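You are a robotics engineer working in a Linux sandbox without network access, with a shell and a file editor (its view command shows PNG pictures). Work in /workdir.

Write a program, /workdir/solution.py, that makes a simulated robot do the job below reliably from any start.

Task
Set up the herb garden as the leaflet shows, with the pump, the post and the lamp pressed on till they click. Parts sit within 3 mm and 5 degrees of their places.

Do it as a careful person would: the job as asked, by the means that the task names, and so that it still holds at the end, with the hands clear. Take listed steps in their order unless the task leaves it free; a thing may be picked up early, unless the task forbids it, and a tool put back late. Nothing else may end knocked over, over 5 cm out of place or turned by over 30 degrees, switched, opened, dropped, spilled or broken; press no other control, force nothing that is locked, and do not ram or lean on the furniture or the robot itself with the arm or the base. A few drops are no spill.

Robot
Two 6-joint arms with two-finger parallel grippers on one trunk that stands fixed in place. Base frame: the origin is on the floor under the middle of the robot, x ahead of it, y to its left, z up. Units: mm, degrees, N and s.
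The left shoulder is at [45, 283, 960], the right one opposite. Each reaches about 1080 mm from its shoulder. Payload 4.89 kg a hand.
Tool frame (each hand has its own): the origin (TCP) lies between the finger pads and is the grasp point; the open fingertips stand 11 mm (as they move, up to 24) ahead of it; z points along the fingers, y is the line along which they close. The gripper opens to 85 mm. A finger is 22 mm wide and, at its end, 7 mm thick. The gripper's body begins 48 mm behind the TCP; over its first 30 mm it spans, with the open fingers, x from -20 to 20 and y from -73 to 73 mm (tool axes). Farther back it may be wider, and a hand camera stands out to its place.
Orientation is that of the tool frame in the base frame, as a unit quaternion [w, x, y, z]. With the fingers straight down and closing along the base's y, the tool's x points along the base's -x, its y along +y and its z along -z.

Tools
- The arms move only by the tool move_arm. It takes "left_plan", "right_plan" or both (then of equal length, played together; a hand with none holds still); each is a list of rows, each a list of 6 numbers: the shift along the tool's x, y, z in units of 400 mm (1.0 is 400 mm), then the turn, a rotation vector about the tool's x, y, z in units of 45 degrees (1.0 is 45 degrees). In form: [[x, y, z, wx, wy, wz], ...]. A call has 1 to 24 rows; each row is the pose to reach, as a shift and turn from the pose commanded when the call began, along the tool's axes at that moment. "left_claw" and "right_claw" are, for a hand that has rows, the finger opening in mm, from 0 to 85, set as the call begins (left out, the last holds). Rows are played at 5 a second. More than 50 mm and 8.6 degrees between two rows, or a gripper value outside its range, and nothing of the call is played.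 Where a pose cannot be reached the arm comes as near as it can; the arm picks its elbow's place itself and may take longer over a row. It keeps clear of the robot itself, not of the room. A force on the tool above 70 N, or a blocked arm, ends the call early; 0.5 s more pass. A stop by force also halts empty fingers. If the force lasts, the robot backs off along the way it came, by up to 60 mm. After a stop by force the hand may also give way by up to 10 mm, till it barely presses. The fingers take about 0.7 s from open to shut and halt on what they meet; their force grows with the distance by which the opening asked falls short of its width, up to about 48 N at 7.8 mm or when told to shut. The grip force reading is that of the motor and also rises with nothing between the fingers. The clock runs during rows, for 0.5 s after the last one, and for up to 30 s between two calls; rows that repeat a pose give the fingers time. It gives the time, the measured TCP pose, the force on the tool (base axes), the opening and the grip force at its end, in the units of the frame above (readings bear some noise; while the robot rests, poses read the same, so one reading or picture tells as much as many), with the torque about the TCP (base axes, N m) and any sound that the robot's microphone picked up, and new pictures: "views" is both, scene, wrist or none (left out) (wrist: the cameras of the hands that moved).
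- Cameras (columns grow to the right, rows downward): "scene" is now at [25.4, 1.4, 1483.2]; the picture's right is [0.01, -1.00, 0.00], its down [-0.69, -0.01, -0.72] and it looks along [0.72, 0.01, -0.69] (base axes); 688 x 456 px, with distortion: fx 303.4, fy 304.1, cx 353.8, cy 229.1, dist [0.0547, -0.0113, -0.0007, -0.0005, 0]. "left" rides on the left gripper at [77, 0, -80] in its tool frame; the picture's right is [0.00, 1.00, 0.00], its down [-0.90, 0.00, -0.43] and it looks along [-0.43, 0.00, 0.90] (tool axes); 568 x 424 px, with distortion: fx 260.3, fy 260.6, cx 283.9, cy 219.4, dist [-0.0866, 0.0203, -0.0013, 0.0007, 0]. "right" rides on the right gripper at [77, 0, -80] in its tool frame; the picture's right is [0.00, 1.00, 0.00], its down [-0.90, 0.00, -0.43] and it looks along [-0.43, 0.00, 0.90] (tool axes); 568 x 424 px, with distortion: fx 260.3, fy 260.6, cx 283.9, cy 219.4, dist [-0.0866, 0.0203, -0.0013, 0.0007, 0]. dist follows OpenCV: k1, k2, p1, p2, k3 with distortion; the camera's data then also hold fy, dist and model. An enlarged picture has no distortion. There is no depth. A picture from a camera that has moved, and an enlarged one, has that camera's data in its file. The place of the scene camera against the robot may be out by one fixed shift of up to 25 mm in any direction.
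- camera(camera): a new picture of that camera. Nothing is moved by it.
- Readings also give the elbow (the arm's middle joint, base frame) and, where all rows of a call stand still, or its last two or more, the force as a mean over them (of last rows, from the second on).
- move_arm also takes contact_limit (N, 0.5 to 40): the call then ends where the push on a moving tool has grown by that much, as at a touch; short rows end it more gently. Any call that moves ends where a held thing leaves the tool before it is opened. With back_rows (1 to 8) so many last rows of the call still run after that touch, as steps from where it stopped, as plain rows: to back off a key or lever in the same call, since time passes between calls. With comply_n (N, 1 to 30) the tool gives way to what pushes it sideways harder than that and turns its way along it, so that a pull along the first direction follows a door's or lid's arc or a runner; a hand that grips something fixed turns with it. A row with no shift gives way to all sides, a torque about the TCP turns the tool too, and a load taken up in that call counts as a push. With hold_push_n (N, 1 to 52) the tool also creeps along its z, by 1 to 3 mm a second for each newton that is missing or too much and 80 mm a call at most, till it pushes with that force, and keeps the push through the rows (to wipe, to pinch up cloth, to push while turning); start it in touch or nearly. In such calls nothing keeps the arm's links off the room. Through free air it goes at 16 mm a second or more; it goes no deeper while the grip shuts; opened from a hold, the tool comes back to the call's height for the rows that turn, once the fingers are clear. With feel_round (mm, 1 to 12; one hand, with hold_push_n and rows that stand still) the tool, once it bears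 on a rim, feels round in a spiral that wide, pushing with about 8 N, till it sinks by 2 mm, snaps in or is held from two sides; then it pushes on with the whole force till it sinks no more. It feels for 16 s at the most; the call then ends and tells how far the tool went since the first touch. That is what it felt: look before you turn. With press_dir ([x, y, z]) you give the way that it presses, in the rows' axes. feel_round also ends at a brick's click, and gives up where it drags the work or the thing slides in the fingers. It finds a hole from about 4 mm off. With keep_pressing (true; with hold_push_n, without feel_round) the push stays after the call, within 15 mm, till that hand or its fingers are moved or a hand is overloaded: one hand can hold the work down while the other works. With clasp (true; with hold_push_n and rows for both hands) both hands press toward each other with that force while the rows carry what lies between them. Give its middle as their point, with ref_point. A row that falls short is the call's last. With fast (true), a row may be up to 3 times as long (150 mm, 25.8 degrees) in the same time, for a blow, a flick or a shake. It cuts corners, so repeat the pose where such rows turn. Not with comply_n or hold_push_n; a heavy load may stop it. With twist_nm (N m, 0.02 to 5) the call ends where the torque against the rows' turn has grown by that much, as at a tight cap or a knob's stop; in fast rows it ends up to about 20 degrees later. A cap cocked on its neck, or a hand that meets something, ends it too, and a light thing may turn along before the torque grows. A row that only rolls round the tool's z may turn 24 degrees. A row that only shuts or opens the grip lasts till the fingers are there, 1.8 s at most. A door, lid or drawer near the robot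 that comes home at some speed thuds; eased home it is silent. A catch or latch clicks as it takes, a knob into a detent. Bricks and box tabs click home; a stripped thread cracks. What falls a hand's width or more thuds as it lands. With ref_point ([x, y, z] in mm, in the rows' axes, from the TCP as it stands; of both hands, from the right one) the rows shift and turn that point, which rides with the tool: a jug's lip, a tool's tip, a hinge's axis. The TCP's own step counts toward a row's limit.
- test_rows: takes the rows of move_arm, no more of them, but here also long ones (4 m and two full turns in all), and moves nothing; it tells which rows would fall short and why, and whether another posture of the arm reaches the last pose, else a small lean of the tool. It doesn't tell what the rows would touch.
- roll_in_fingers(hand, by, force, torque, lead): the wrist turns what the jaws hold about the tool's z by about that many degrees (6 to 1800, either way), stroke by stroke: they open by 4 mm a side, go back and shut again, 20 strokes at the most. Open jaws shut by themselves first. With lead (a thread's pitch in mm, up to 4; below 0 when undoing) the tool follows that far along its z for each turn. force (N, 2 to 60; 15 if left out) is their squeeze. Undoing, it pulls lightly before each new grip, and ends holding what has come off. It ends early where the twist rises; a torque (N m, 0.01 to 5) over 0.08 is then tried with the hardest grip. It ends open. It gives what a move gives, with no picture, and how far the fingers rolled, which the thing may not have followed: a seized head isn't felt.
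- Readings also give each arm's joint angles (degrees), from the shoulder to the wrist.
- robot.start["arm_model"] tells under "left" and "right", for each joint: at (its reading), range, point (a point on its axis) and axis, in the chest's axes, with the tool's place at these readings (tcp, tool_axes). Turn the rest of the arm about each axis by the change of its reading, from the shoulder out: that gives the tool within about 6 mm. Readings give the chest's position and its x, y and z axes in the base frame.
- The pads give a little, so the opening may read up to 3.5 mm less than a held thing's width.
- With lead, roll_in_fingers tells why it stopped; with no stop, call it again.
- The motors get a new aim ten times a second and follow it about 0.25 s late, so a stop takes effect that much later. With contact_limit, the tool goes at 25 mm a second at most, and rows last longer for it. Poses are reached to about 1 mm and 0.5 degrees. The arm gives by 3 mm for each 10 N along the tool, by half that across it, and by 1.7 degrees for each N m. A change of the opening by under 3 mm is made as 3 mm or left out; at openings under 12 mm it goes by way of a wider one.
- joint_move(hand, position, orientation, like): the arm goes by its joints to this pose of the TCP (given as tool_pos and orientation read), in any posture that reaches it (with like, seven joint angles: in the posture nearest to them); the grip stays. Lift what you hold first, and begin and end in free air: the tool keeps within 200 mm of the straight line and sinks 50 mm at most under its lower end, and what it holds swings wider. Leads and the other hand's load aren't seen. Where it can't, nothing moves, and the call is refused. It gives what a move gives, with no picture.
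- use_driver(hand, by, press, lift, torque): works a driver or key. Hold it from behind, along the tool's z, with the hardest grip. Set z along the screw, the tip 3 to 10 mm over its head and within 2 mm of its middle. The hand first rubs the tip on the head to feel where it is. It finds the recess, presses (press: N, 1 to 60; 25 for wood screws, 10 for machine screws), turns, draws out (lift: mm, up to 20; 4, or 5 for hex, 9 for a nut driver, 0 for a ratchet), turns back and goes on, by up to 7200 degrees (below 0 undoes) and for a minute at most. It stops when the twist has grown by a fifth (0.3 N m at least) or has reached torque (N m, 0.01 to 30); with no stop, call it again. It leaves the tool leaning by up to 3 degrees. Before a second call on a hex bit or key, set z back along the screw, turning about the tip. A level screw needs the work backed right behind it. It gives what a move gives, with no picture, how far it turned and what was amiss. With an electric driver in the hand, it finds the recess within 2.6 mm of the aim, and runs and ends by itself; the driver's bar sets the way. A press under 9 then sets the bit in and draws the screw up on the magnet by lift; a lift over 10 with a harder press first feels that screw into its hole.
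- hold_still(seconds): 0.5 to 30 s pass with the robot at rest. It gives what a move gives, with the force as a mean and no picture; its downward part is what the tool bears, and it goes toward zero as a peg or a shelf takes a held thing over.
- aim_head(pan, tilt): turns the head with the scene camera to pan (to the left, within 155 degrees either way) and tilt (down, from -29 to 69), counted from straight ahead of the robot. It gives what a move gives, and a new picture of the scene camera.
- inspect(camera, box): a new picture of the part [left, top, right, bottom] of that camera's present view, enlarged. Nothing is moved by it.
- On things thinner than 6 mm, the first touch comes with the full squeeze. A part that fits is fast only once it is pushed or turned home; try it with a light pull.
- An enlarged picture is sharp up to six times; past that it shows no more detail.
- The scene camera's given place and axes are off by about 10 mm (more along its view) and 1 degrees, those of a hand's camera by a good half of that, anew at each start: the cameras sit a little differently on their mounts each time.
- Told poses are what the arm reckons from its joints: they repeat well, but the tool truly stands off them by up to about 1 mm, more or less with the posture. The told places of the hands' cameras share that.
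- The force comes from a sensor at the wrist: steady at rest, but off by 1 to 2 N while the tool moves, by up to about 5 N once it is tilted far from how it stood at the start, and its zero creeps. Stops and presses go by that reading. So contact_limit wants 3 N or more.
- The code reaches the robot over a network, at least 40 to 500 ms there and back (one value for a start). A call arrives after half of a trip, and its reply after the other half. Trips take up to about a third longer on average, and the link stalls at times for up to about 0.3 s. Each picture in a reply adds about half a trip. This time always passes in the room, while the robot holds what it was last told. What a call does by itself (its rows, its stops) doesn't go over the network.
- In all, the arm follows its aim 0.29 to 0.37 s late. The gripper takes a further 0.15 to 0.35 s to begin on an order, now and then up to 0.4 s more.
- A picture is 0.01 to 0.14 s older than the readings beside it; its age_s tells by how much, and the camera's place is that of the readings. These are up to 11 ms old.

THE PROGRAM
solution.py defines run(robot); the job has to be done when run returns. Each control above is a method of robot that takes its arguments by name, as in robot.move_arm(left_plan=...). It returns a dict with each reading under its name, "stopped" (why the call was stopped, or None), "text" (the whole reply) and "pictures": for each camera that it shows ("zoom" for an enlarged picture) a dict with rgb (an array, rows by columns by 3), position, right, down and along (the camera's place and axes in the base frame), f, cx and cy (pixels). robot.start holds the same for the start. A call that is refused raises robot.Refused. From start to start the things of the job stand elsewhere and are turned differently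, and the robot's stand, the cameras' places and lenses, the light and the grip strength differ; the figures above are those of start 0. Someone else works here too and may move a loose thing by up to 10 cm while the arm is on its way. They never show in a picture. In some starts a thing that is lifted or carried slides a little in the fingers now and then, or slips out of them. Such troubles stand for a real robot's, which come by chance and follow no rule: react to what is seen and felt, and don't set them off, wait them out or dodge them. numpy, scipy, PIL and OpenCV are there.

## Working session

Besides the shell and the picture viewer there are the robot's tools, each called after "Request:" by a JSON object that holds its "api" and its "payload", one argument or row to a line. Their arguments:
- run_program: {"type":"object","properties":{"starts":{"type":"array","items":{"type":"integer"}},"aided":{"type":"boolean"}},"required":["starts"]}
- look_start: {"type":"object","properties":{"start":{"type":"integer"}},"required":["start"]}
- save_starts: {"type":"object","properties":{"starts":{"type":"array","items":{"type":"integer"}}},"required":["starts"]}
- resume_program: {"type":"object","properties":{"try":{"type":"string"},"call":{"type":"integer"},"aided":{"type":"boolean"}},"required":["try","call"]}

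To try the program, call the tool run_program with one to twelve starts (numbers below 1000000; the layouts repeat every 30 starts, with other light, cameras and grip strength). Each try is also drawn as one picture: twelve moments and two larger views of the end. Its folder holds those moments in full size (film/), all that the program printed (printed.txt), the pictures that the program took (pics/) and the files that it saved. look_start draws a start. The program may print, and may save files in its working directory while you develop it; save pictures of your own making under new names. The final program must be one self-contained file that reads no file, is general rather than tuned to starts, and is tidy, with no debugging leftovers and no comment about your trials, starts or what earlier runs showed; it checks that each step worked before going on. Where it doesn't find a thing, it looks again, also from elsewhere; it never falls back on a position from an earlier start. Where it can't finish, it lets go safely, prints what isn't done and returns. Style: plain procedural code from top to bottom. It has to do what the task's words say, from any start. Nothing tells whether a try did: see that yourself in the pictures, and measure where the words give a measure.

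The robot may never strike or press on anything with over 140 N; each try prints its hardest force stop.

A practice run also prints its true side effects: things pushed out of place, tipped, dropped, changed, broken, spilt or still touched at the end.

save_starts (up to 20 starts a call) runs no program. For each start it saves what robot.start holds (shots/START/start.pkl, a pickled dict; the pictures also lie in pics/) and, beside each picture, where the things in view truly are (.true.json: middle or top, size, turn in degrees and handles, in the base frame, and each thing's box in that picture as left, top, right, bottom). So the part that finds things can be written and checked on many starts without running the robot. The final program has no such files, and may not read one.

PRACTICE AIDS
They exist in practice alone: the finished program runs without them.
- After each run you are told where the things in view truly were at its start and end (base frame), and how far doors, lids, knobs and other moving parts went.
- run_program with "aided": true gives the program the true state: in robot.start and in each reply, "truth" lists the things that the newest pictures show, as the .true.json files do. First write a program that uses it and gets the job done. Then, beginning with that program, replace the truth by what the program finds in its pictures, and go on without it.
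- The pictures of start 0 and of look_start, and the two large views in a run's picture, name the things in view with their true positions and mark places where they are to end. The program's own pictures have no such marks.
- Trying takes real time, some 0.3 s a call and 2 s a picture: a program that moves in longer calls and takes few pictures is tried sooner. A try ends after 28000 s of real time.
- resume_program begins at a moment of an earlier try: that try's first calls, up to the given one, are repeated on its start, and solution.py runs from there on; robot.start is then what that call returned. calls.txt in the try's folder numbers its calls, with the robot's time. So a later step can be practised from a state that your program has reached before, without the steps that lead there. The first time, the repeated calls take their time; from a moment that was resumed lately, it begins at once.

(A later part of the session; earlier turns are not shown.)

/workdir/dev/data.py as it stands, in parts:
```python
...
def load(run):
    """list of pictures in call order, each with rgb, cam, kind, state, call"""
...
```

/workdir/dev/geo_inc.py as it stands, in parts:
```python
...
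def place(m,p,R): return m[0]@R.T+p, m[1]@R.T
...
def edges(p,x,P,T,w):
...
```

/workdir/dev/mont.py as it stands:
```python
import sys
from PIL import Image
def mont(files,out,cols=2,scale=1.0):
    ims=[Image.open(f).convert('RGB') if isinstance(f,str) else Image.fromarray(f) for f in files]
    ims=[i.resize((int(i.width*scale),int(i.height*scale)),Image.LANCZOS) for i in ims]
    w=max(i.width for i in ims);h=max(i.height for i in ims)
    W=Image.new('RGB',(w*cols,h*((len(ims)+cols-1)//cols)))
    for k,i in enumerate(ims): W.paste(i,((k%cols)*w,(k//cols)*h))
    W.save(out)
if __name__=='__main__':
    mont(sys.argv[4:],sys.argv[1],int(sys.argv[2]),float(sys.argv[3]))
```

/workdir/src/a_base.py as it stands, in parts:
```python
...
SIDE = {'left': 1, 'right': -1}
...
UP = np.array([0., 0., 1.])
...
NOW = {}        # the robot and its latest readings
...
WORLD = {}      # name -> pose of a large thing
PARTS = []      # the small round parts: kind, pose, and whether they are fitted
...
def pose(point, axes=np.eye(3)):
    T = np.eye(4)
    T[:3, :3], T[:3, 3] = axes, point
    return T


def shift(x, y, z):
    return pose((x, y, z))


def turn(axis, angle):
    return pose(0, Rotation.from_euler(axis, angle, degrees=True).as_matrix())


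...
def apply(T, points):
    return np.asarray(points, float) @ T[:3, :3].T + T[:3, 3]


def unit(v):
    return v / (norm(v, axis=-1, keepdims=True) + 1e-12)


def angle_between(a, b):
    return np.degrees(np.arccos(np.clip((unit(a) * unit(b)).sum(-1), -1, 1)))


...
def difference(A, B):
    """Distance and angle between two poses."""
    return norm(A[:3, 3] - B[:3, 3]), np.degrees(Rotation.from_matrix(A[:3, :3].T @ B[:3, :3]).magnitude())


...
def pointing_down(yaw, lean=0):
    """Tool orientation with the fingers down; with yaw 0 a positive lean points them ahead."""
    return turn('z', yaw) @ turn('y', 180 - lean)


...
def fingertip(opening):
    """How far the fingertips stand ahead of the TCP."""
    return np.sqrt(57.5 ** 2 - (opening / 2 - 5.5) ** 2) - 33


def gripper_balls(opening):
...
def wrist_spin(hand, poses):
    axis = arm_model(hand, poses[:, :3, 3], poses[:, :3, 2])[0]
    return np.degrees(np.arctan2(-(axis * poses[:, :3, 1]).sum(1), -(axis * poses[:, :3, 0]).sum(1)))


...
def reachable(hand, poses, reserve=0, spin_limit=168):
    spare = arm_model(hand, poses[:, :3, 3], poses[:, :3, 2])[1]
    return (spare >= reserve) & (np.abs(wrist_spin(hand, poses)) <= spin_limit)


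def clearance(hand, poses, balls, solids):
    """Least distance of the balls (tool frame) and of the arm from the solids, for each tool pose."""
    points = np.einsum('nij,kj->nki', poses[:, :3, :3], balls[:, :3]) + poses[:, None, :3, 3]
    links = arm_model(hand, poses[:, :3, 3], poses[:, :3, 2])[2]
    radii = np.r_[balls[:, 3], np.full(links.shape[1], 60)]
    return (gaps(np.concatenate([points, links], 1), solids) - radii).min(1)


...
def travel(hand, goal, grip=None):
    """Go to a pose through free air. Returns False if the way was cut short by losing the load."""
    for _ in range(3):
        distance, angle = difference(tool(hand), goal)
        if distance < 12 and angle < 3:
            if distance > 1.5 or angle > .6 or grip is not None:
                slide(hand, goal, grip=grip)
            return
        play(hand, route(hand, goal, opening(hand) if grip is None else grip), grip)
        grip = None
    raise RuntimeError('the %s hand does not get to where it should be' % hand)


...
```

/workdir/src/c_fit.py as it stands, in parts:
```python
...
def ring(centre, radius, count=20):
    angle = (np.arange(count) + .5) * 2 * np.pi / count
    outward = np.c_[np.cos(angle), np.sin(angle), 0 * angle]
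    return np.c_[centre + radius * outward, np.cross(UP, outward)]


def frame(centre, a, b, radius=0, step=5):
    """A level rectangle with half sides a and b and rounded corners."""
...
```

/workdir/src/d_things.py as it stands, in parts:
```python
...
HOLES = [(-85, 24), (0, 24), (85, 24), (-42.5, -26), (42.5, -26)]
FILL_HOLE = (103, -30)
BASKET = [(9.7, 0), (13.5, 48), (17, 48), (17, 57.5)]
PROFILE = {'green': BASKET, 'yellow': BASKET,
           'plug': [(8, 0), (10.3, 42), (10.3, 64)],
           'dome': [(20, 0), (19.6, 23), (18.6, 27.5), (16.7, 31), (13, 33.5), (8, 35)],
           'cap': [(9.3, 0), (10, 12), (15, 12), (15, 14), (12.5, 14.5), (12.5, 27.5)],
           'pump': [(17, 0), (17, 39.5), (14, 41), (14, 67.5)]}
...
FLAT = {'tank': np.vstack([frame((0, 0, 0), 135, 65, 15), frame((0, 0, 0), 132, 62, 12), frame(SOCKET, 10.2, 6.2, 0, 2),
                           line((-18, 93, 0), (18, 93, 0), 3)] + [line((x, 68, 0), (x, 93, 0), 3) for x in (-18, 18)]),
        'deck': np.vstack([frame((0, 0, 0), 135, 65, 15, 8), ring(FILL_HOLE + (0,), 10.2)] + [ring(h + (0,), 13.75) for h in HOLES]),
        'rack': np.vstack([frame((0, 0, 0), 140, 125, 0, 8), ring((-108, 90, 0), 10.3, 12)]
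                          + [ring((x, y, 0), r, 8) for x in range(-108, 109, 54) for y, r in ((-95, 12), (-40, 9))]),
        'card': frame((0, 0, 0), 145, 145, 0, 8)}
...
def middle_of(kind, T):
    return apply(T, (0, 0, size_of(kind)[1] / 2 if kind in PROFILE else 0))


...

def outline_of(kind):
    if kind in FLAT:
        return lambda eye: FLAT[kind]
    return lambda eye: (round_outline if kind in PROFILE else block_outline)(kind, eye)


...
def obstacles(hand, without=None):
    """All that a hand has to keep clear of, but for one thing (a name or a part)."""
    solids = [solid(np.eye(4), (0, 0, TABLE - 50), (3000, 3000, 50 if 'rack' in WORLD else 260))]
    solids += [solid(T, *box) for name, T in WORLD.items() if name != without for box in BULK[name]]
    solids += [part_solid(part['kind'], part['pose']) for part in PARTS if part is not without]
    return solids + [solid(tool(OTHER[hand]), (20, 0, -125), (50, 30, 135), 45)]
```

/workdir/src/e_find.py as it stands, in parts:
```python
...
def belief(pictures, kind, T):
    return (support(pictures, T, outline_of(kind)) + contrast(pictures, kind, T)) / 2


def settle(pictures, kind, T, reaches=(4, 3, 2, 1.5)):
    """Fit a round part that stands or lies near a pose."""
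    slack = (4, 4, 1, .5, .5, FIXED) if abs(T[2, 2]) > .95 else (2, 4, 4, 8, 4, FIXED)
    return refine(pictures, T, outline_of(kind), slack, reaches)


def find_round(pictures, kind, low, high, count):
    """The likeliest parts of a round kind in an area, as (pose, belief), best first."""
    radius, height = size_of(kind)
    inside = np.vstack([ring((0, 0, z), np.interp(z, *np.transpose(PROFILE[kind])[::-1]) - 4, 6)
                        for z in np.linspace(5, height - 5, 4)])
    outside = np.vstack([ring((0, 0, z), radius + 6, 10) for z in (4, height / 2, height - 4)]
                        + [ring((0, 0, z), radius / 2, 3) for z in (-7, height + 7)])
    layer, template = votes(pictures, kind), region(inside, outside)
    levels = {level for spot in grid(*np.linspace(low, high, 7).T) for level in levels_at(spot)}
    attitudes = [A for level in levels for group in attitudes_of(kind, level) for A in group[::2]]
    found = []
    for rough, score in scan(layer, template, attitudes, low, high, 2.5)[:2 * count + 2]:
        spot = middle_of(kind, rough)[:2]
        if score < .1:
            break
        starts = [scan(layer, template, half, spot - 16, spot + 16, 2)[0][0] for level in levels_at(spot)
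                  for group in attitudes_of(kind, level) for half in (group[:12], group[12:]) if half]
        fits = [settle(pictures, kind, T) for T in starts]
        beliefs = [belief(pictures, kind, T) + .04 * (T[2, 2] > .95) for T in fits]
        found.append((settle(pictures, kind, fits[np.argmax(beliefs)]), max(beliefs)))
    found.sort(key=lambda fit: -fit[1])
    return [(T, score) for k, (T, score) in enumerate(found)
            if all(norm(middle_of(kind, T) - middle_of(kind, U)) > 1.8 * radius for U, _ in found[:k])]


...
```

```bash
cd /workdir; python3 - <<'E'
s=open('src/e_find.py').read()
s=s.replace('''        fits = [settle(pictures, kind, T) for T in starts]
''','''        fits = [settle(pictures, kind, T) for T in starts]
        best = middle_of(kind, max(fits, key=lambda T: belief(pictures, kind, T)))
        fits += [settle(pictures, kind, shift(*best[:2], T[2, 3])) for T in starts if T[2, 2] > .99]
''')
open('src/e_find.py','w').write(s)

s=open('src/d_things.py').read()
s=s.replace("""def outline_of(kind):
    if kind in FLAT:
        return lambda eye: FLAT[kind]
    return lambda eye: (round_outline if kind in PROFILE else block_outline)(kind, eye)
""",'''def flat_outline(kind, eye):
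    """The edges of a top; for the tank also the pump's seat, for the deck also the plate's lower edges."""
    rows = FLAT[kind]
    if kind == 'tank':
        seat = ring(PLACE['pump'], 20, 28)
        at_rim = seat[:, :3] + (eye - seat[:, :3]) * (seat[:, 2:3] / (seat[:, 2:3] - eye[2]))
        return np.vstack([rows, seat[(np.abs(at_rim[:, :2]) < (130, 60)).all(1)]])
    if kind == 'deck':
        border = frame((0, 0, -4), 135, 65, 15, 8)
        outward = border[:, :2] - np.clip(border[:, :2], (-120, -50), (120, 50))
        return np.vstack([rows, border[(unit(outward) * (eye - border[:, :3])[:, :2]).sum(1) > .2 * eye[2]]])
    return rows


def outline_of(kind):
    shape = flat_outline if kind in FLAT else round_outline if kind in PROFILE else block_outline
    return lambda eye: shape(kind, eye)


def moved(outline, T):
    """An outline as it appears in a frame in which the thing has the pose T."""
    def rows_from(eye):
        rows = outline(apply(inv(T), eye))
        return np.c_[apply(T, rows[:, :3]), rows[:, 3:] @ T[:3, :3].T]
    return rows_from
''')
s=s.replace("FILL_HOLE = (103, -30)\n","""FILL_HOLE = (103, -30)
PLACE = {'pump': (-100.3, -27.4, -81.8), 'deck': (0, 0, 4.5), 'post': (0, 80, -34.2), 'lamp': (0, 0, 180.3)}    # in the tank
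SUNK = {'green': 48, 'yellow': 48, 'plug': 41, 'dome': 0, 'cap': 12}                                  # below the deck's top
""")
open('src/d_things.py','w').write(s)
s=open('src/a_base.py').read()
s=s.replace('"""Go to a pose through free air. Returns False if the way was cut short by losing the load."""','"""Go to a pose through free air."""')
open('src/a_base.py','w').write(s)
E
cat > src/f_hold.py <<'E'

# ---------------------------------------------------------------- choosing holds

SQUEEZE = {'green': 3, 'yellow': 3, 'plug': 1.7, 'dome': 1.7, 'cap': 5}     # all else is held with full force
# Heights on a round part: of the fingertips in a hold from the top (and their rise with its slant), of a hold from the side.
GRIP = {'green': (47.5, 4, 20), 'yellow': (47.5, 4, 20), 'plug': (53, 4, 22), 'dome': (8, 6, 12), 'cap': (16, 7, 0),
        'pump': (49, 4, 17)}
# How far over its place a part is lined up, and how far it then sinks before it meets its seat.
HOVER = {'green': 58, 'yellow': 58, 'plug': 60, 'dome': 20, 'cap': 20, 'pump': 22, 'deck': 22, 'post': 43, 'lamp': 28, 'tank': 12}


def holds(kind, way='top'):
    """All holds on a thing from its top, side or foot: tool poses in its frame, widths, and how awkward they are."""
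    slants = (0, 12, -12, 24, -24, 36, -36)
    if kind in PROFILE:
        tips, rise, waist = GRIP[kind]
        radii, heights = np.transpose(PROFILE[kind])
        if way == 'top':
            width = 2 * np.interp(tips + 5, heights, radii)
            rows = [((0, 0, tips + rise * np.tan(np.radians(abs(s)))), 0, width, yaw, s, 0) for s in slants for yaw in range(0, 360, 15)]
        elif way == 'side':
            width = 2 * np.interp(waist + 8, heights, radii)
            rows = [((0, 0, waist), min(width / 2 - 4, 9) - abs(s) / 6, width, yaw, s, side)
                    for s in slants for side in (90, -90) for yaw in range(0, 360, 10)]
        else:
            width = 2 * np.interp(10, heights, radii)
            rows = [((0, 0, 11 if kind == 'cap' else 14), 0, width, yaw, s, 180) for s in slants for yaw in range(0, 360, 15)]
    else:
        pinches = {'tank': [((0, 77.5, -15), 12, 31, 0)],
                   'deck': [((0, -26, 10), 6, 12, 90), ((0, -26, 10), 6, 38, 0)],
                   'post': [((0, 0, 188), 12, 12, 0), ((0, 0, 188), 12, 20, 90)],
                   'lamp': [((0, y, -8), 9, 32, 90) for y in (76, 52)]}[kind]
        rows = [(point, depth - abs(s) / 8, width, yaw + flip, s, 0) for point, depth, width, yaw in pinches
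                for flip in (0, 180) for s in slants]
    tools = np.array([pose(point) @ pointing_down(yaw, slant + base) @ shift(0, 0, depth - fingertip(width))
                      for point, depth, width, yaw, slant, base in rows])
    awkward = np.array([abs(row[4]) for row in rows], float)
    if kind == 'lamp':
        awkward += 14 * (tools[:, 1, 0] < 0) + np.array([6 * (row[0][1] < 70) for row in rows])
    return tools, np.array([row[2] for row in rows], float), awkward


def symmetries(kind):
    """The turns of a thing about its own axis that make no difference."""
    return np.array([turn('z', yaw) for yaw in range(0, 360, 15 if kind in PROFILE else 180 if kind == 'post' else 360)])


def raised(poses, height):
    lifted = np.array(poses)
    lifted[..., 2, 3] += height
    return lifted


def backed(poses, distance):
    """Tool poses drawn back from a hold: as nearly upward as the jaws allow."""
    jaws = poses[..., :3, 1]
    result = np.array(poses)
    result[..., :3, 3] += distance * unit(UP - jaws * jaws[..., 2:])
    return result


def room_at(hand, poses, width, spread, solids, floor=0):
    """Clearance, up to 8 mm, of a hand on its way down to each pose; -50 where it cannot get there."""
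    room = np.where(reachable(hand, poses, 4) & reachable(hand, backed(poses, 65), 0), 8., -50)
    for distance, grip in [(0, width), (0, width + spread)] + [(d, width + spread) for d in (6, 20, 40, 65)]:
        live = room > -12
        if live.any():
            gap = clearance(hand, backed(poses[live], max(distance, floor)), gripper_balls(grip), solids)
            room[live] = np.minimum(room[live], gap + 6 * (distance + floor == 0))
    return room


def least_strain(hand, kind, places, tools, awkward):
    """For each place of a thing, the awkwardness of the easiest of some holds that reaches it."""
    options = (symmetries(kind)[:, None] @ tools).reshape(-1, 4, 4)
    poses = (raised(places, HOVER[kind] + 25)[:, None] @ options).reshape(-1, 4, 4)
    possible = reachable(hand, poses, 8, 165).reshape(len(places), -1)
    return np.where(possible, np.resize(awkward, len(options)), 99).min(1)


def placeable(hand, kind, place, tools, widths):
    """For each hold, the clearance with which the hand can best put the thing in its place."""
    if kind in PROFILE and len(tools) > 24:
        return np.repeat(placeable(hand, kind, place, tools[::24], widths[::24]), 24)
    return np.array([placings(hand, kind, place, hold, width)[1].max() for hold, width in zip(tools, widths)])


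def placings(hand, kind, place, hold, width):
    """The tool poses that put a held thing in its place, and the clearance of each."""
    poses = place @ symmetries(kind) @ hold
    room = room_at(hand, poses, width, 8, obstacles(hand, kind), 10)
    return poses, np.where(reachable(hand, raised(poses, HOVER[kind] + 20), 3), room, -50)


def hold_options(hand, thing, kind, T, place=None):
    """Holds on a thing that lies at T, with their widths, finger spreads and merits."""
    way = 'top' if T[2, 2] > .8 else 'foot' if T[2, 2] < -.8 else 'side'
    tools, widths, awkward = holds(kind, way)
    poses = T @ tools
    lean = angle_between(poses[:, :3, 2], -UP)
    merit = -.1 * np.maximum(awkward, lean) - .003 * np.abs(wrist_spin(hand, poses)) - 100 * (lean > 42)
    if place is not None and way == 'top':
        merit += np.minimum(placeable(hand, kind, place, tools, widths) - 5, 0) * 2
    solids, rooms = obstacles(hand, thing), np.full((2, len(tools)), -50.)
    for width in set(widths):
        rows = (widths == width) & (merit > -60)
        for k, spread in enumerate((16, 8)):
            rooms[k, rows] = room_at(hand, poses[rows], width, spread, solids) - 2 * k if rows.any() else 0
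    return tools, widths, np.array([16, 8])[rooms.argmax(0)], merit + rooms.max(0)
E
cat > dev/t6.py <<'E'
exec(open('/workdir/dev/lib.py').read())
def setup(s):
    W,Pa=pickle.load(open('/workdir/dev/w%d.pkl'%s,'rb')); WORLD.clear(); WORLD.update(W); PARTS[:]=Pa
    for h in SIDE: NOW[h+'_tool_pos']=[490,340*SIDE[h],1090]; NOW[h+'_orientation']=[0,0,1,0]; NOW[h+'_opening']=85
if __name__=='__main__':
  for s in map(int,sys.argv[1:]):
    setup(s); o=[]; t0=time.time()
    for part in PARTS:
        t,w,sp,m=hold_options('right',part,part['kind'],part['pose']); k=m.argmax(); lean=angle_between((part['pose']@t[k])[:3,2],-UP)
        if m[k]<5.5: o.append('%s(%d,%d) %.0f l%d'%(part['kind'],*part['pose'][:2,3],m[k],lean))
    st=[]
    for kind,h in(('deck','left'),('post','right'),('lamp','left')):
        t,w,sp,m=hold_options(h,kind,kind,WORLD[kind]); ok=m>-2
        st.append((kind,round(m.max()),int(least_strain(h,kind,(WORLD['tank']@pose(PLACE[kind]))[None],t[ok],holds(kind)[2][ok])[0]) if ok.any() else None))
    t,w,a=holds('green'); pl=np.array([WORLD['tank']@shift(*h,-44) for h in HOLES+[FILL_HOLE]])
    hs=[int(least_strain(h,'green',pl,t[::24],a[::24]).max()) for h in SIDE]
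    t,w,a=holds('pump'); ps=[int(least_strain(h,'pump',(WORLD['tank']@pose(PLACE['pump']))[None],t[::24],a[::24])[0]) for h in SIDE]
    print(s,'holes',hs,'pump',ps,*st,'|',*o,'%.0fs'%(time.time()-t0),flush=True)
E
export OMP_NUM_THREADS=1; (timeout 560 python3 dev/t6.py $(seq 0 14) > /tmp/o1 & timeout 560 python3 dev/t6.py $(seq 15 29) > /tmp/o2; wait); cat /tmp/o1 /tmp/o2 | tr -d "'"
```

```text
0 holes [12, 36] pump [12, 0] (deck, 8, 99) (post, 8, 12) (lamp, 7, 99) | 3s
1 holes [24, 24] pump [0, 0] (deck, 8, 0) (post, 8, 24) (lamp, 7, 0) | 3s
2 holes [12, 12] pump [0, 0] (deck, 8, 0) (post, 8, 12) (lamp, 7, 0) | 3s
3 holes [0, 12] pump [0, 12] (deck, 8, 0) (post, 8, 0) (lamp, 7, 0) | green(798,-421) 5 l24 dome(873,-503) 4 l35 3s
4 holes [12, 12] pump [12, 12] (deck, 8, 0) (post, 8, 0) (lamp, 7, 24) | dome(772,-557) 5 l23 pump(918,-280) -0 l19 3s
5 holes [24, 24] pump [0, 0] (deck, 8, 12) (post, 8, 24) (lamp, 7, 12) | 3s
6 holes [0, 12] pump [0, 0] (deck, 8, 0) (post, 8, 24) (lamp, 7, 12) | green(591,-183) 4 l7 pump(834,-341) 4 l35 3s
7 holes [12, 24] pump [0, 0] (deck, 8, 0) (post, 8, 12) (lamp, 7, 0) | dome(858,-461) 5 l23 cap(967,-78) 4 l35 3s
8 holes [36, 24] pump [0, 0] (deck, 8, 12) (post, 8, 24) (lamp, 7, 24) | dome(985,-296) 3 l24 pump(924,-363) 4 l20 3s
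9 holes [0, 0] pump [0, 0] (deck, 8, 0) (post, 8, 0) (lamp, 7, 14) | dome(921,-191) 4 l12 3s
10 holes [36, 99] pump [0, 0] (deck, 8, 12) (post, 7, 99) (lamp, 7, 99) | green(959,-159) 5 l23 2s
11 holes [24, 24] pump [24, 36] (deck, 8, 0) (post, 8, 12) (lamp, 7, 99) | pump(938,-372) 5 l1 3s
12 holes [24, 24] pump [0, 0] (deck, 8, 0) (post, 7, 24) (lamp, 7, 12) | plug(974,-189) 2 l36 dome(871,-473) 4 l35 cap(1031,-101) 4 l35 2s
13 holes [0, 12] pump [12, 0] (deck, 8, 0) (post, 8, 0) (lamp, 7, 0) | dome(863,-288) 5 l23 dome(868,-551) 5 l23 2s
14 holes [12, 24] pump [12, 24] (deck, 8, 0) (post, 8, 12) (lamp, 3, 42) | plug(966,-239) 5 l24 dome(894,-527) 5 l23 2s
15 holes [12, 24] pump [0, 12] (deck, 8, 0) (post, 7, 36) (lamp, 6, 32) | plug(984,-183) 5 l24 3s
16 holes [36, 99] pump [0, 0] (deck, 8, 12) (post, 7, 99) (lamp, 7, 99) | dome(917,-176) 5 l24 3s
17 holes [12, 12] pump [12, 24] (deck, 8, 0) (post, 8, 0) (lamp, 7, 24) | pump(918,-297) -1 l26 3s
18 holes [12, 36] pump [0, 0] (deck, 8, 0) (post, 8, 24) (lamp, 7, 6) | dome(733,-444) 5 l24 pump(1017,-284) 2 l22 3s
19 holes [24, 36] pump [0, 0] (deck, 8, 0) (post, 8, 99) (lamp, 7, 0) | dome(868,-452) 5 l23 pump(1011,-233) 2 l30 3s
20 holes [24, 24] pump [12, 24] (deck, 8, 0) (post, 8, 12) (lamp, 6, 50) | dome(845,-229) 5 l24 dome(816,-513) 5 l23 pump(925,-270) 3 l26 3s
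21 holes [12, 24] pump [0, 24] (deck, 8, 0) (post, 7, 99) (lamp, 7, 24) | dome(982,-189) 0 l36 dome(879,-451) 5 l23 3s
22 holes [24, 24] pump [24, 24] (deck, 8, 0) (post, 8, 12) (lamp, 7, 56) | 3s
23 holes [12, 24] pump [0, 36] (deck, 8, 0) (post, 7, 12) (lamp, 7, 0) | plug(1002,-191) 5 l24 dome(941,-182) 4 l36 pump(969,-307) 5 l11 2s
24 holes [36, 36] pump [0, 0] (deck, 8, 12) (post, 8, 99) (lamp, 7, 99) | dome(1008,-243) 5 l24 3s
25 holes [0, 24] pump [0, 24] (deck, 8, 0) (post, 8, 12) (lamp, 7, 0) | dome(615,-254) 4 l35 dome(846,-180) 5 l24 pump(946,-418) 5 l15 3s
26 holes [0, 12] pump [0, 24] (deck, 8, 0) (post, 8, 0) (lamp, 7, 0) | dome(917,-199) -2 l0 dome(814,-466) 5 l24 pump(863,-247) 4 l28 3s
27 holes [24, 24] pump [24, 24] (deck, 8, 0) (post, 8, 12) (lamp, 7, 50) | 3s
28 holes [12, 12] pump [0, 0] (deck, 8, 0) (post, 8, 24) (lamp, 7, 38) | dome(1014,-569) 5 l24 pump(965,-327) -9 l34 3s
29 holes [0, 24] pump [0, 24] (deck, 8, 0) (post, 8, 12) (lamp, 7, 0) | yellow(917,-201) 5 l0 dome(765,-444) 5 l23 3s
```

```bash
cd /workdir; ls; ls src dev; wc -l src/*; cat src/a_base.py
```

```text
__pycache__
build.sh
dev
mk.sh
pics
runs
shots
solution.py
src
start0
v
dev:
ba.pkl
base.py
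c1.py
cal.py
data.py
e1.py
e2.py
e3.py
e4.py
e5.py
e6.py
e7.py
e8.py
geo.py
geo_inc.py
lib.py
mont.py
phys.py
rec.py
stats.py
t.py
t1.py
t2.py
t3.py
t4.py
t5.py
t6.py
truth.pkl
w0.pkl
w1.pkl
w10.pkl
w11.pkl
w12.pkl
w13.pkl
w14.pkl
w15.pkl
w16.pkl
w17.pkl
w18.pkl
w19.pkl
w2.pkl
w20.pkl
w21.pkl
w22.pkl
w23.pkl
w24.pkl
w25.pkl
w26.pkl
w27.pkl
w28.pkl
w29.pkl
w3.pkl
w4.pkl
w5.pkl
w6.pkl
w7.pkl
w8.pkl
w9.pkl

src:
a_base.py
b_camera.py
c_fit.py
d_things.py
e_find.py
f_hold.py
  266 src/a_base.py
   94 src/b_camera.py
  100 src/c_fit.py
  128 src/d_things.py
  203 src/e_find.py
  109 src/f_hold.py
  900 total
"""Set up the herb garden in the leaflet's order: pump, deck, baskets, plugs, domes, cap, post, lamp.

Lengths are in mm and angles in degrees. A pose is a 4 x 4 matrix in the base frame.
"""
import cv2
import numpy as np
from numpy.linalg import inv, norm
from scipy import ndimage
from scipy.spatial.transform import Rotation

SIDE = {'left': 1, 'right': -1}
OTHER = {'left': 'right', 'right': 'left'}
UP = np.array([0., 0., 1.])
TABLE = 730.

NOW = {}        # the robot and its latest readings
MOUNT = {}      # hand -> pose of its camera in its tool frame
WOOD = {}       # hand -> the table's colour in its camera
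LOAD = {}       # hand -> balls (x, y, z, radius; tool frame) that cover what it carries
WORLD = {}      # name -> pose of a large thing
PARTS = []      # the small round parts: kind, pose, and whether they are fitted


# ---------------------------------------------------------------- geometry

def pose(point, axes=np.eye(3)):
    T = np.eye(4)
    T[:3, :3], T[:3, 3] = axes, point
    return T


def shift(x, y, z):
    return pose((x, y, z))


def turn(axis, angle):
    return pose(0, Rotation.from_euler(axis, angle, degrees=True).as_matrix())


def flat(point, yaw):
    return pose(point) @ turn('z', yaw)


def apply(T, points):
    return np.asarray(points, float) @ T[:3, :3].T + T[:3, 3]


def unit(v):
    return v / (norm(v, axis=-1, keepdims=True) + 1e-12)


def angle_between(a, b):
    return np.degrees(np.arccos(np.clip((unit(a) * unit(b)).sum(-1), -1, 1)))


def yaw_of(T):
    return np.degrees(np.arctan2(T[1, 0], T[0, 0]))


def difference(A, B):
    """Distance and angle between two poses."""
    return norm(A[:3, 3] - B[:3, 3]), np.degrees(Rotation.from_matrix(A[:3, :3].T @ B[:3, :3]).magnitude())


def grid(*axes):
    return np.stack(np.meshgrid(*axes, indexing='ij'), -1).reshape(-1, len(axes)).astype(float)


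def pointing_down(yaw, lean=0):
    """Tool orientation with the fingers down; with yaw 0 a positive lean points them ahead."""
    return turn('z', yaw) @ turn('y', 180 - lean)


def solid(T, centre, half, radius=0):
    """An obstacle: a box in the frame T, grown by radius in x and y."""
    return inv(T @ pose(centre)), np.array(half, float), radius


def gaps(points, solids):
    """Distance from each point to the nearest solid."""
    best = np.full(points.shape[:-1], 500.)
    for T, half, radius in solids:
        x, y, z = np.moveaxis(np.abs(apply(T, points)) - half, -1, 0)
        side = np.hypot(np.maximum(x, 0), np.maximum(y, 0)) + np.minimum(np.maximum(x, y), 0) - radius
        best = np.minimum(best, np.hypot(np.maximum(side, 0), np.maximum(z, 0)) + np.minimum(np.maximum(side, z), 0))
    return best


# ---------------------------------------------------------------- arm and gripper model

def fingertip(opening):
    """How far the fingertips stand ahead of the TCP."""
    return np.sqrt(57.5 ** 2 - (opening / 2 - 5.5) ** 2) - 33


def gripper_balls(opening):
    tip, y = fingertip(opening), opening / 2
    finger = [(x, y + dy, tip - 2, 2) for x in (-8.5, -3, 3, 8.5) for dy in (2, 5)]
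    finger += [(x, y + 3.5, tip - dz, 3.5) for x in (-7.5, 7.5) for dz in (9, 17, 27)]
    finger += [(x, y + 9.5, tip - dz, 4) for x in (-4, 4) for dz in (16, 25, 34)]
    finger += [(x, y + 14, tip - 50, 13) for x in (-5, 5)] + [(0, y / 2 + 38, tip - 70, 19), (0, 40, -72, 25)]
    balls = np.array(finger)
    body = [(0, 0, -72, 28), (0, 0, -105, 44), (0, 0, -145, 46), (80, 0, -92, 34), (55, 0, -115, 25), (-48, 0, -92, 28)]
    return np.vstack([balls, balls * [1, -1, 1, 1], body])


def arm_model(hand, points, fingers):
    """For TCP points and finger directions: wrist axis, how far the arm could stretch yet, and link centres."""
    side = SIDE[hand]
    base = np.array([60., 420. * side, 960.])
    wrist = points - 242 * fingers
    d = wrist - base
    swing = np.arctan2(d[:, 1], d[:, 0]) + side * np.arcsin(np.minimum(134 / norm(d[:, :2], axis=1), 1))
    ahead = np.c_[np.cos(swing), np.sin(swing), 0 * swing]
    across = np.cross(UP, ahead)
    axis = unit(np.cross(fingers, across))
    cuff = wrist - 100 * axis + side * 134 * across
    length = norm(cuff - base, axis=1)
    rise = np.arctan2(cuff[:, 2] - base[2], ((cuff - base) * ahead).sum(1))
    rise += np.arccos(np.clip((425 ** 2 + length ** 2 - 392 ** 2) / (850 * length), -1, 1))
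    elbow = base + 425 * (np.cos(rise)[:, None] * ahead + np.sin(rise)[:, None] * UP)
    links = [wrist + 50 * fingers, wrist, wrist - 50 * axis, wrist - 100 * axis, cuff - side * 67 * across]
    links += [cuff + k * (elbow - cuff) for k in (0, .15, .3, .5, .75, 1)]
    spare = np.minimum(805 - length, length - 250)
    spare = np.minimum(spare, 500 * (.88 - np.abs((fingers * across).sum(1))))
    return axis, spare, np.stack(links, 1)


def wrist_spin(hand, poses):
    axis = arm_model(hand, poses[:, :3, 3], poses[:, :3, 2])[0]
    return np.degrees(np.arctan2(-(axis * poses[:, :3, 1]).sum(1), -(axis * poses[:, :3, 0]).sum(1)))


def spun(hand, points, fingers, spins):
    """Tool poses from TCP points, finger directions and angles of the last joint."""
    back = -arm_model(hand, points, fingers)[0]
    angle = np.radians(spins)[:, None]
    x = np.cos(angle) * back - np.sin(angle) * np.cross(fingers, back)
    poses = np.tile(np.eye(4), (len(points), 1, 1))
    poses[:, :3] = np.stack([x, np.cross(fingers, x), fingers, points], 2)
    return poses


def reachable(hand, poses, reserve=0, spin_limit=168):
    spare = arm_model(hand, poses[:, :3, 3], poses[:, :3, 2])[1]
    return (spare >= reserve) & (np.abs(wrist_spin(hand, poses)) <= spin_limit)


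def clearance(hand, poses, balls, solids):
    """Least distance of the balls (tool frame) and of the arm from the solids, for each tool pose."""
    points = np.einsum('nij,kj->nki', poses[:, :3, :3], balls[:, :3]) + poses[:, None, :3, 3]
    links = arm_model(hand, poses[:, :3, 3], poses[:, :3, 2])[2]
    radii = np.r_[balls[:, 3], np.full(links.shape[1], 60)]
    return (gaps(np.concatenate([points, links], 1), solids) - radii).min(1)


# ---------------------------------------------------------------- motion

def act(control, **arguments):
    reply = getattr(NOW['robot'], control)(**arguments)
    NOW.update(reply)
    if reply.get('heard'):
        NOW['sounds'].append(str(reply['heard']))
    return reply


def tool(hand):
    w, x, y, z = NOW[hand + '_orientation']
    return pose(NOW[hand + '_tool_pos'], Rotation.from_quat([x, y, z, w]).as_matrix())


def opening(hand):
    return float(np.clip(NOW[hand + '_opening'], 0, 85))


def play(hand, poses, grip=None, **options):
    """Move through closely spaced poses. Returns why it stopped early, or None."""
    if grip is not None:
        options[hand + '_claw'] = float(np.clip(grip, 0, 85))
    for k in range(0, len(poses), 20):
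        steps = inv(tool(hand)) @ np.array(poses[k:k + 20])
        rows = np.c_[steps[:, :3, 3] / 400, Rotation.from_matrix(steps[:, :3, :3]).as_rotvec(degrees=True) / 45]
        stopped = act('move_arm', **{hand + '_plan': rows.tolist()}, **options)['stopped']
        if stopped:
            return stopped
    return None


def slide(hand, goal, step=25, **options):
    """Move in a straight line."""
    start = tool(hand)
    distance, angle = difference(start, goal)
    count = int(max(distance / step, angle / 6)) + 1
    spin = Rotation.from_matrix(start[:3, :3].T @ goal[:3, :3]).as_rotvec()
    poses = [pose(start[:3, 3] + k * (goal - start)[:3, 3], start[:3, :3] @ Rotation.from_rotvec(k * spin).as_matrix())
             for k in np.arange(1, count + 1) / count]
    return play(hand, poses + [goal], **options)


def set_grip(hand, width):
    return act('move_arm', **{hand + '_plan': [[0] * 6] * 3, hand + '_claw': float(np.clip(width, 0, 85))})


def path_through(hand, stops):
    """Rows between stops (point, finger direction, wrist spin), so that the wrist never passes its end."""
    poses = []
    for first, second in zip(stops, stops[1:]):
        if np.abs(first - second).max() < 1e-6:
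            continue
        fine = first + np.linspace(0, 1, 41)[:, None] * (second - first)
        T = spun(hand, fine[:, :3], unit(fine[:, 3:6]), fine[:, 6])
        turns = np.degrees(Rotation.from_matrix(np.swapaxes(T[:-1, :3, :3], 1, 2) @ T[1:, :3, :3]).magnitude())
        effort = np.r_[0, np.cumsum(np.maximum(norm(np.diff(fine[:, :3], axis=0), axis=1) / 38, turns / 7.5))]
        share = np.interp(np.linspace(0, effort[-1], int(effort[-1]) + 2)[1:], effort, np.linspace(0, 1, 41))
        rows = first + np.r_[share, 1][:, None] * (second - first)
        poses.extend(spun(hand, rows[:, :3], unit(rows[:, 3:6]), rows[:, 6]))
    return np.array(poses)


def withdrawn(hand, stop, height, pull):
    """A stop raised to height and drawn toward the shoulder, by pull or as far as reach demands."""
    inward = unit(np.array([60, 420 * SIDE[hand], stop[2]]) - stop[:3])
    points = stop[:3] + max(height - stop[2], 0) * UP + np.arange(pull, 500, 10)[:, None] * inward
    spare = arm_model(hand, points, np.tile(stop[3:6], (len(points), 1)))[1]
    return np.r_[points[np.argmax(spare >= 0)], stop[3:]]


def route(hand, goal, width):
    """A clear path to goal, high over all loose things."""
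    ends = np.array([tool(hand), goal])
    first, last = np.c_[ends[:, :3, 3], ends[:, :3, 2], wrist_spin(hand, ends)]
    balls = np.vstack([gripper_balls(width), gripper_balls(opening(hand)), LOAD.get(hand, np.empty((0, 4)))])
    solids = obstacles(hand) + [solid(np.eye(4), (0, 0, TABLE), (3000, 3000, 85))]
    room = clearance(hand, ends, balls, solids)
    best, best_path = -np.inf, None
    for height, pull in [(0, 0)] + [(h, p) for p in (0, 120, 250) for h in (0, 980, 1060, 1140, 1220)]:
        vias = [withdrawn(hand, stop, max(height, first[2], last[2]), pull) for stop in (first, last)]
        path = path_through(hand, [first] + vias * (best_path is not None) + [last])
        wanted = (room + .2 * norm(path[:, None, :3, 3] - ends[:, :3, 3], axis=2)).min(1).clip(max=25)
        margin = (clearance(hand, path, balls, solids) - wanted).min()
        margin -= 100 * (~reachable(hand, path, -6, 175)).any()
        if margin > best:
            best, best_path = margin, path
        if best > -2:
            break
    if best < -18:
        raise RuntimeError('the %s hand finds no clear way' % hand)
    return best_path


def travel(hand, goal, grip=None):
    """Go to a pose through free air."""
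    for _ in range(3):
        distance, angle = difference(tool(hand), goal)
        if distance < 12 and angle < 3:
            if distance > 1.5 or angle > .6 or grip is not None:
                slide(hand, goal, grip=grip)
            return
        play(hand, route(hand, goal, opening(hand) if grip is None else grip), grip)
        grip = None
    raise RuntimeError('the %s hand does not get to where it should be' % hand)


def park(hand, grip=None):
    travel(hand, shift(490, 340 * SIDE[hand], 1090) @ pointing_down(0), grip)
```

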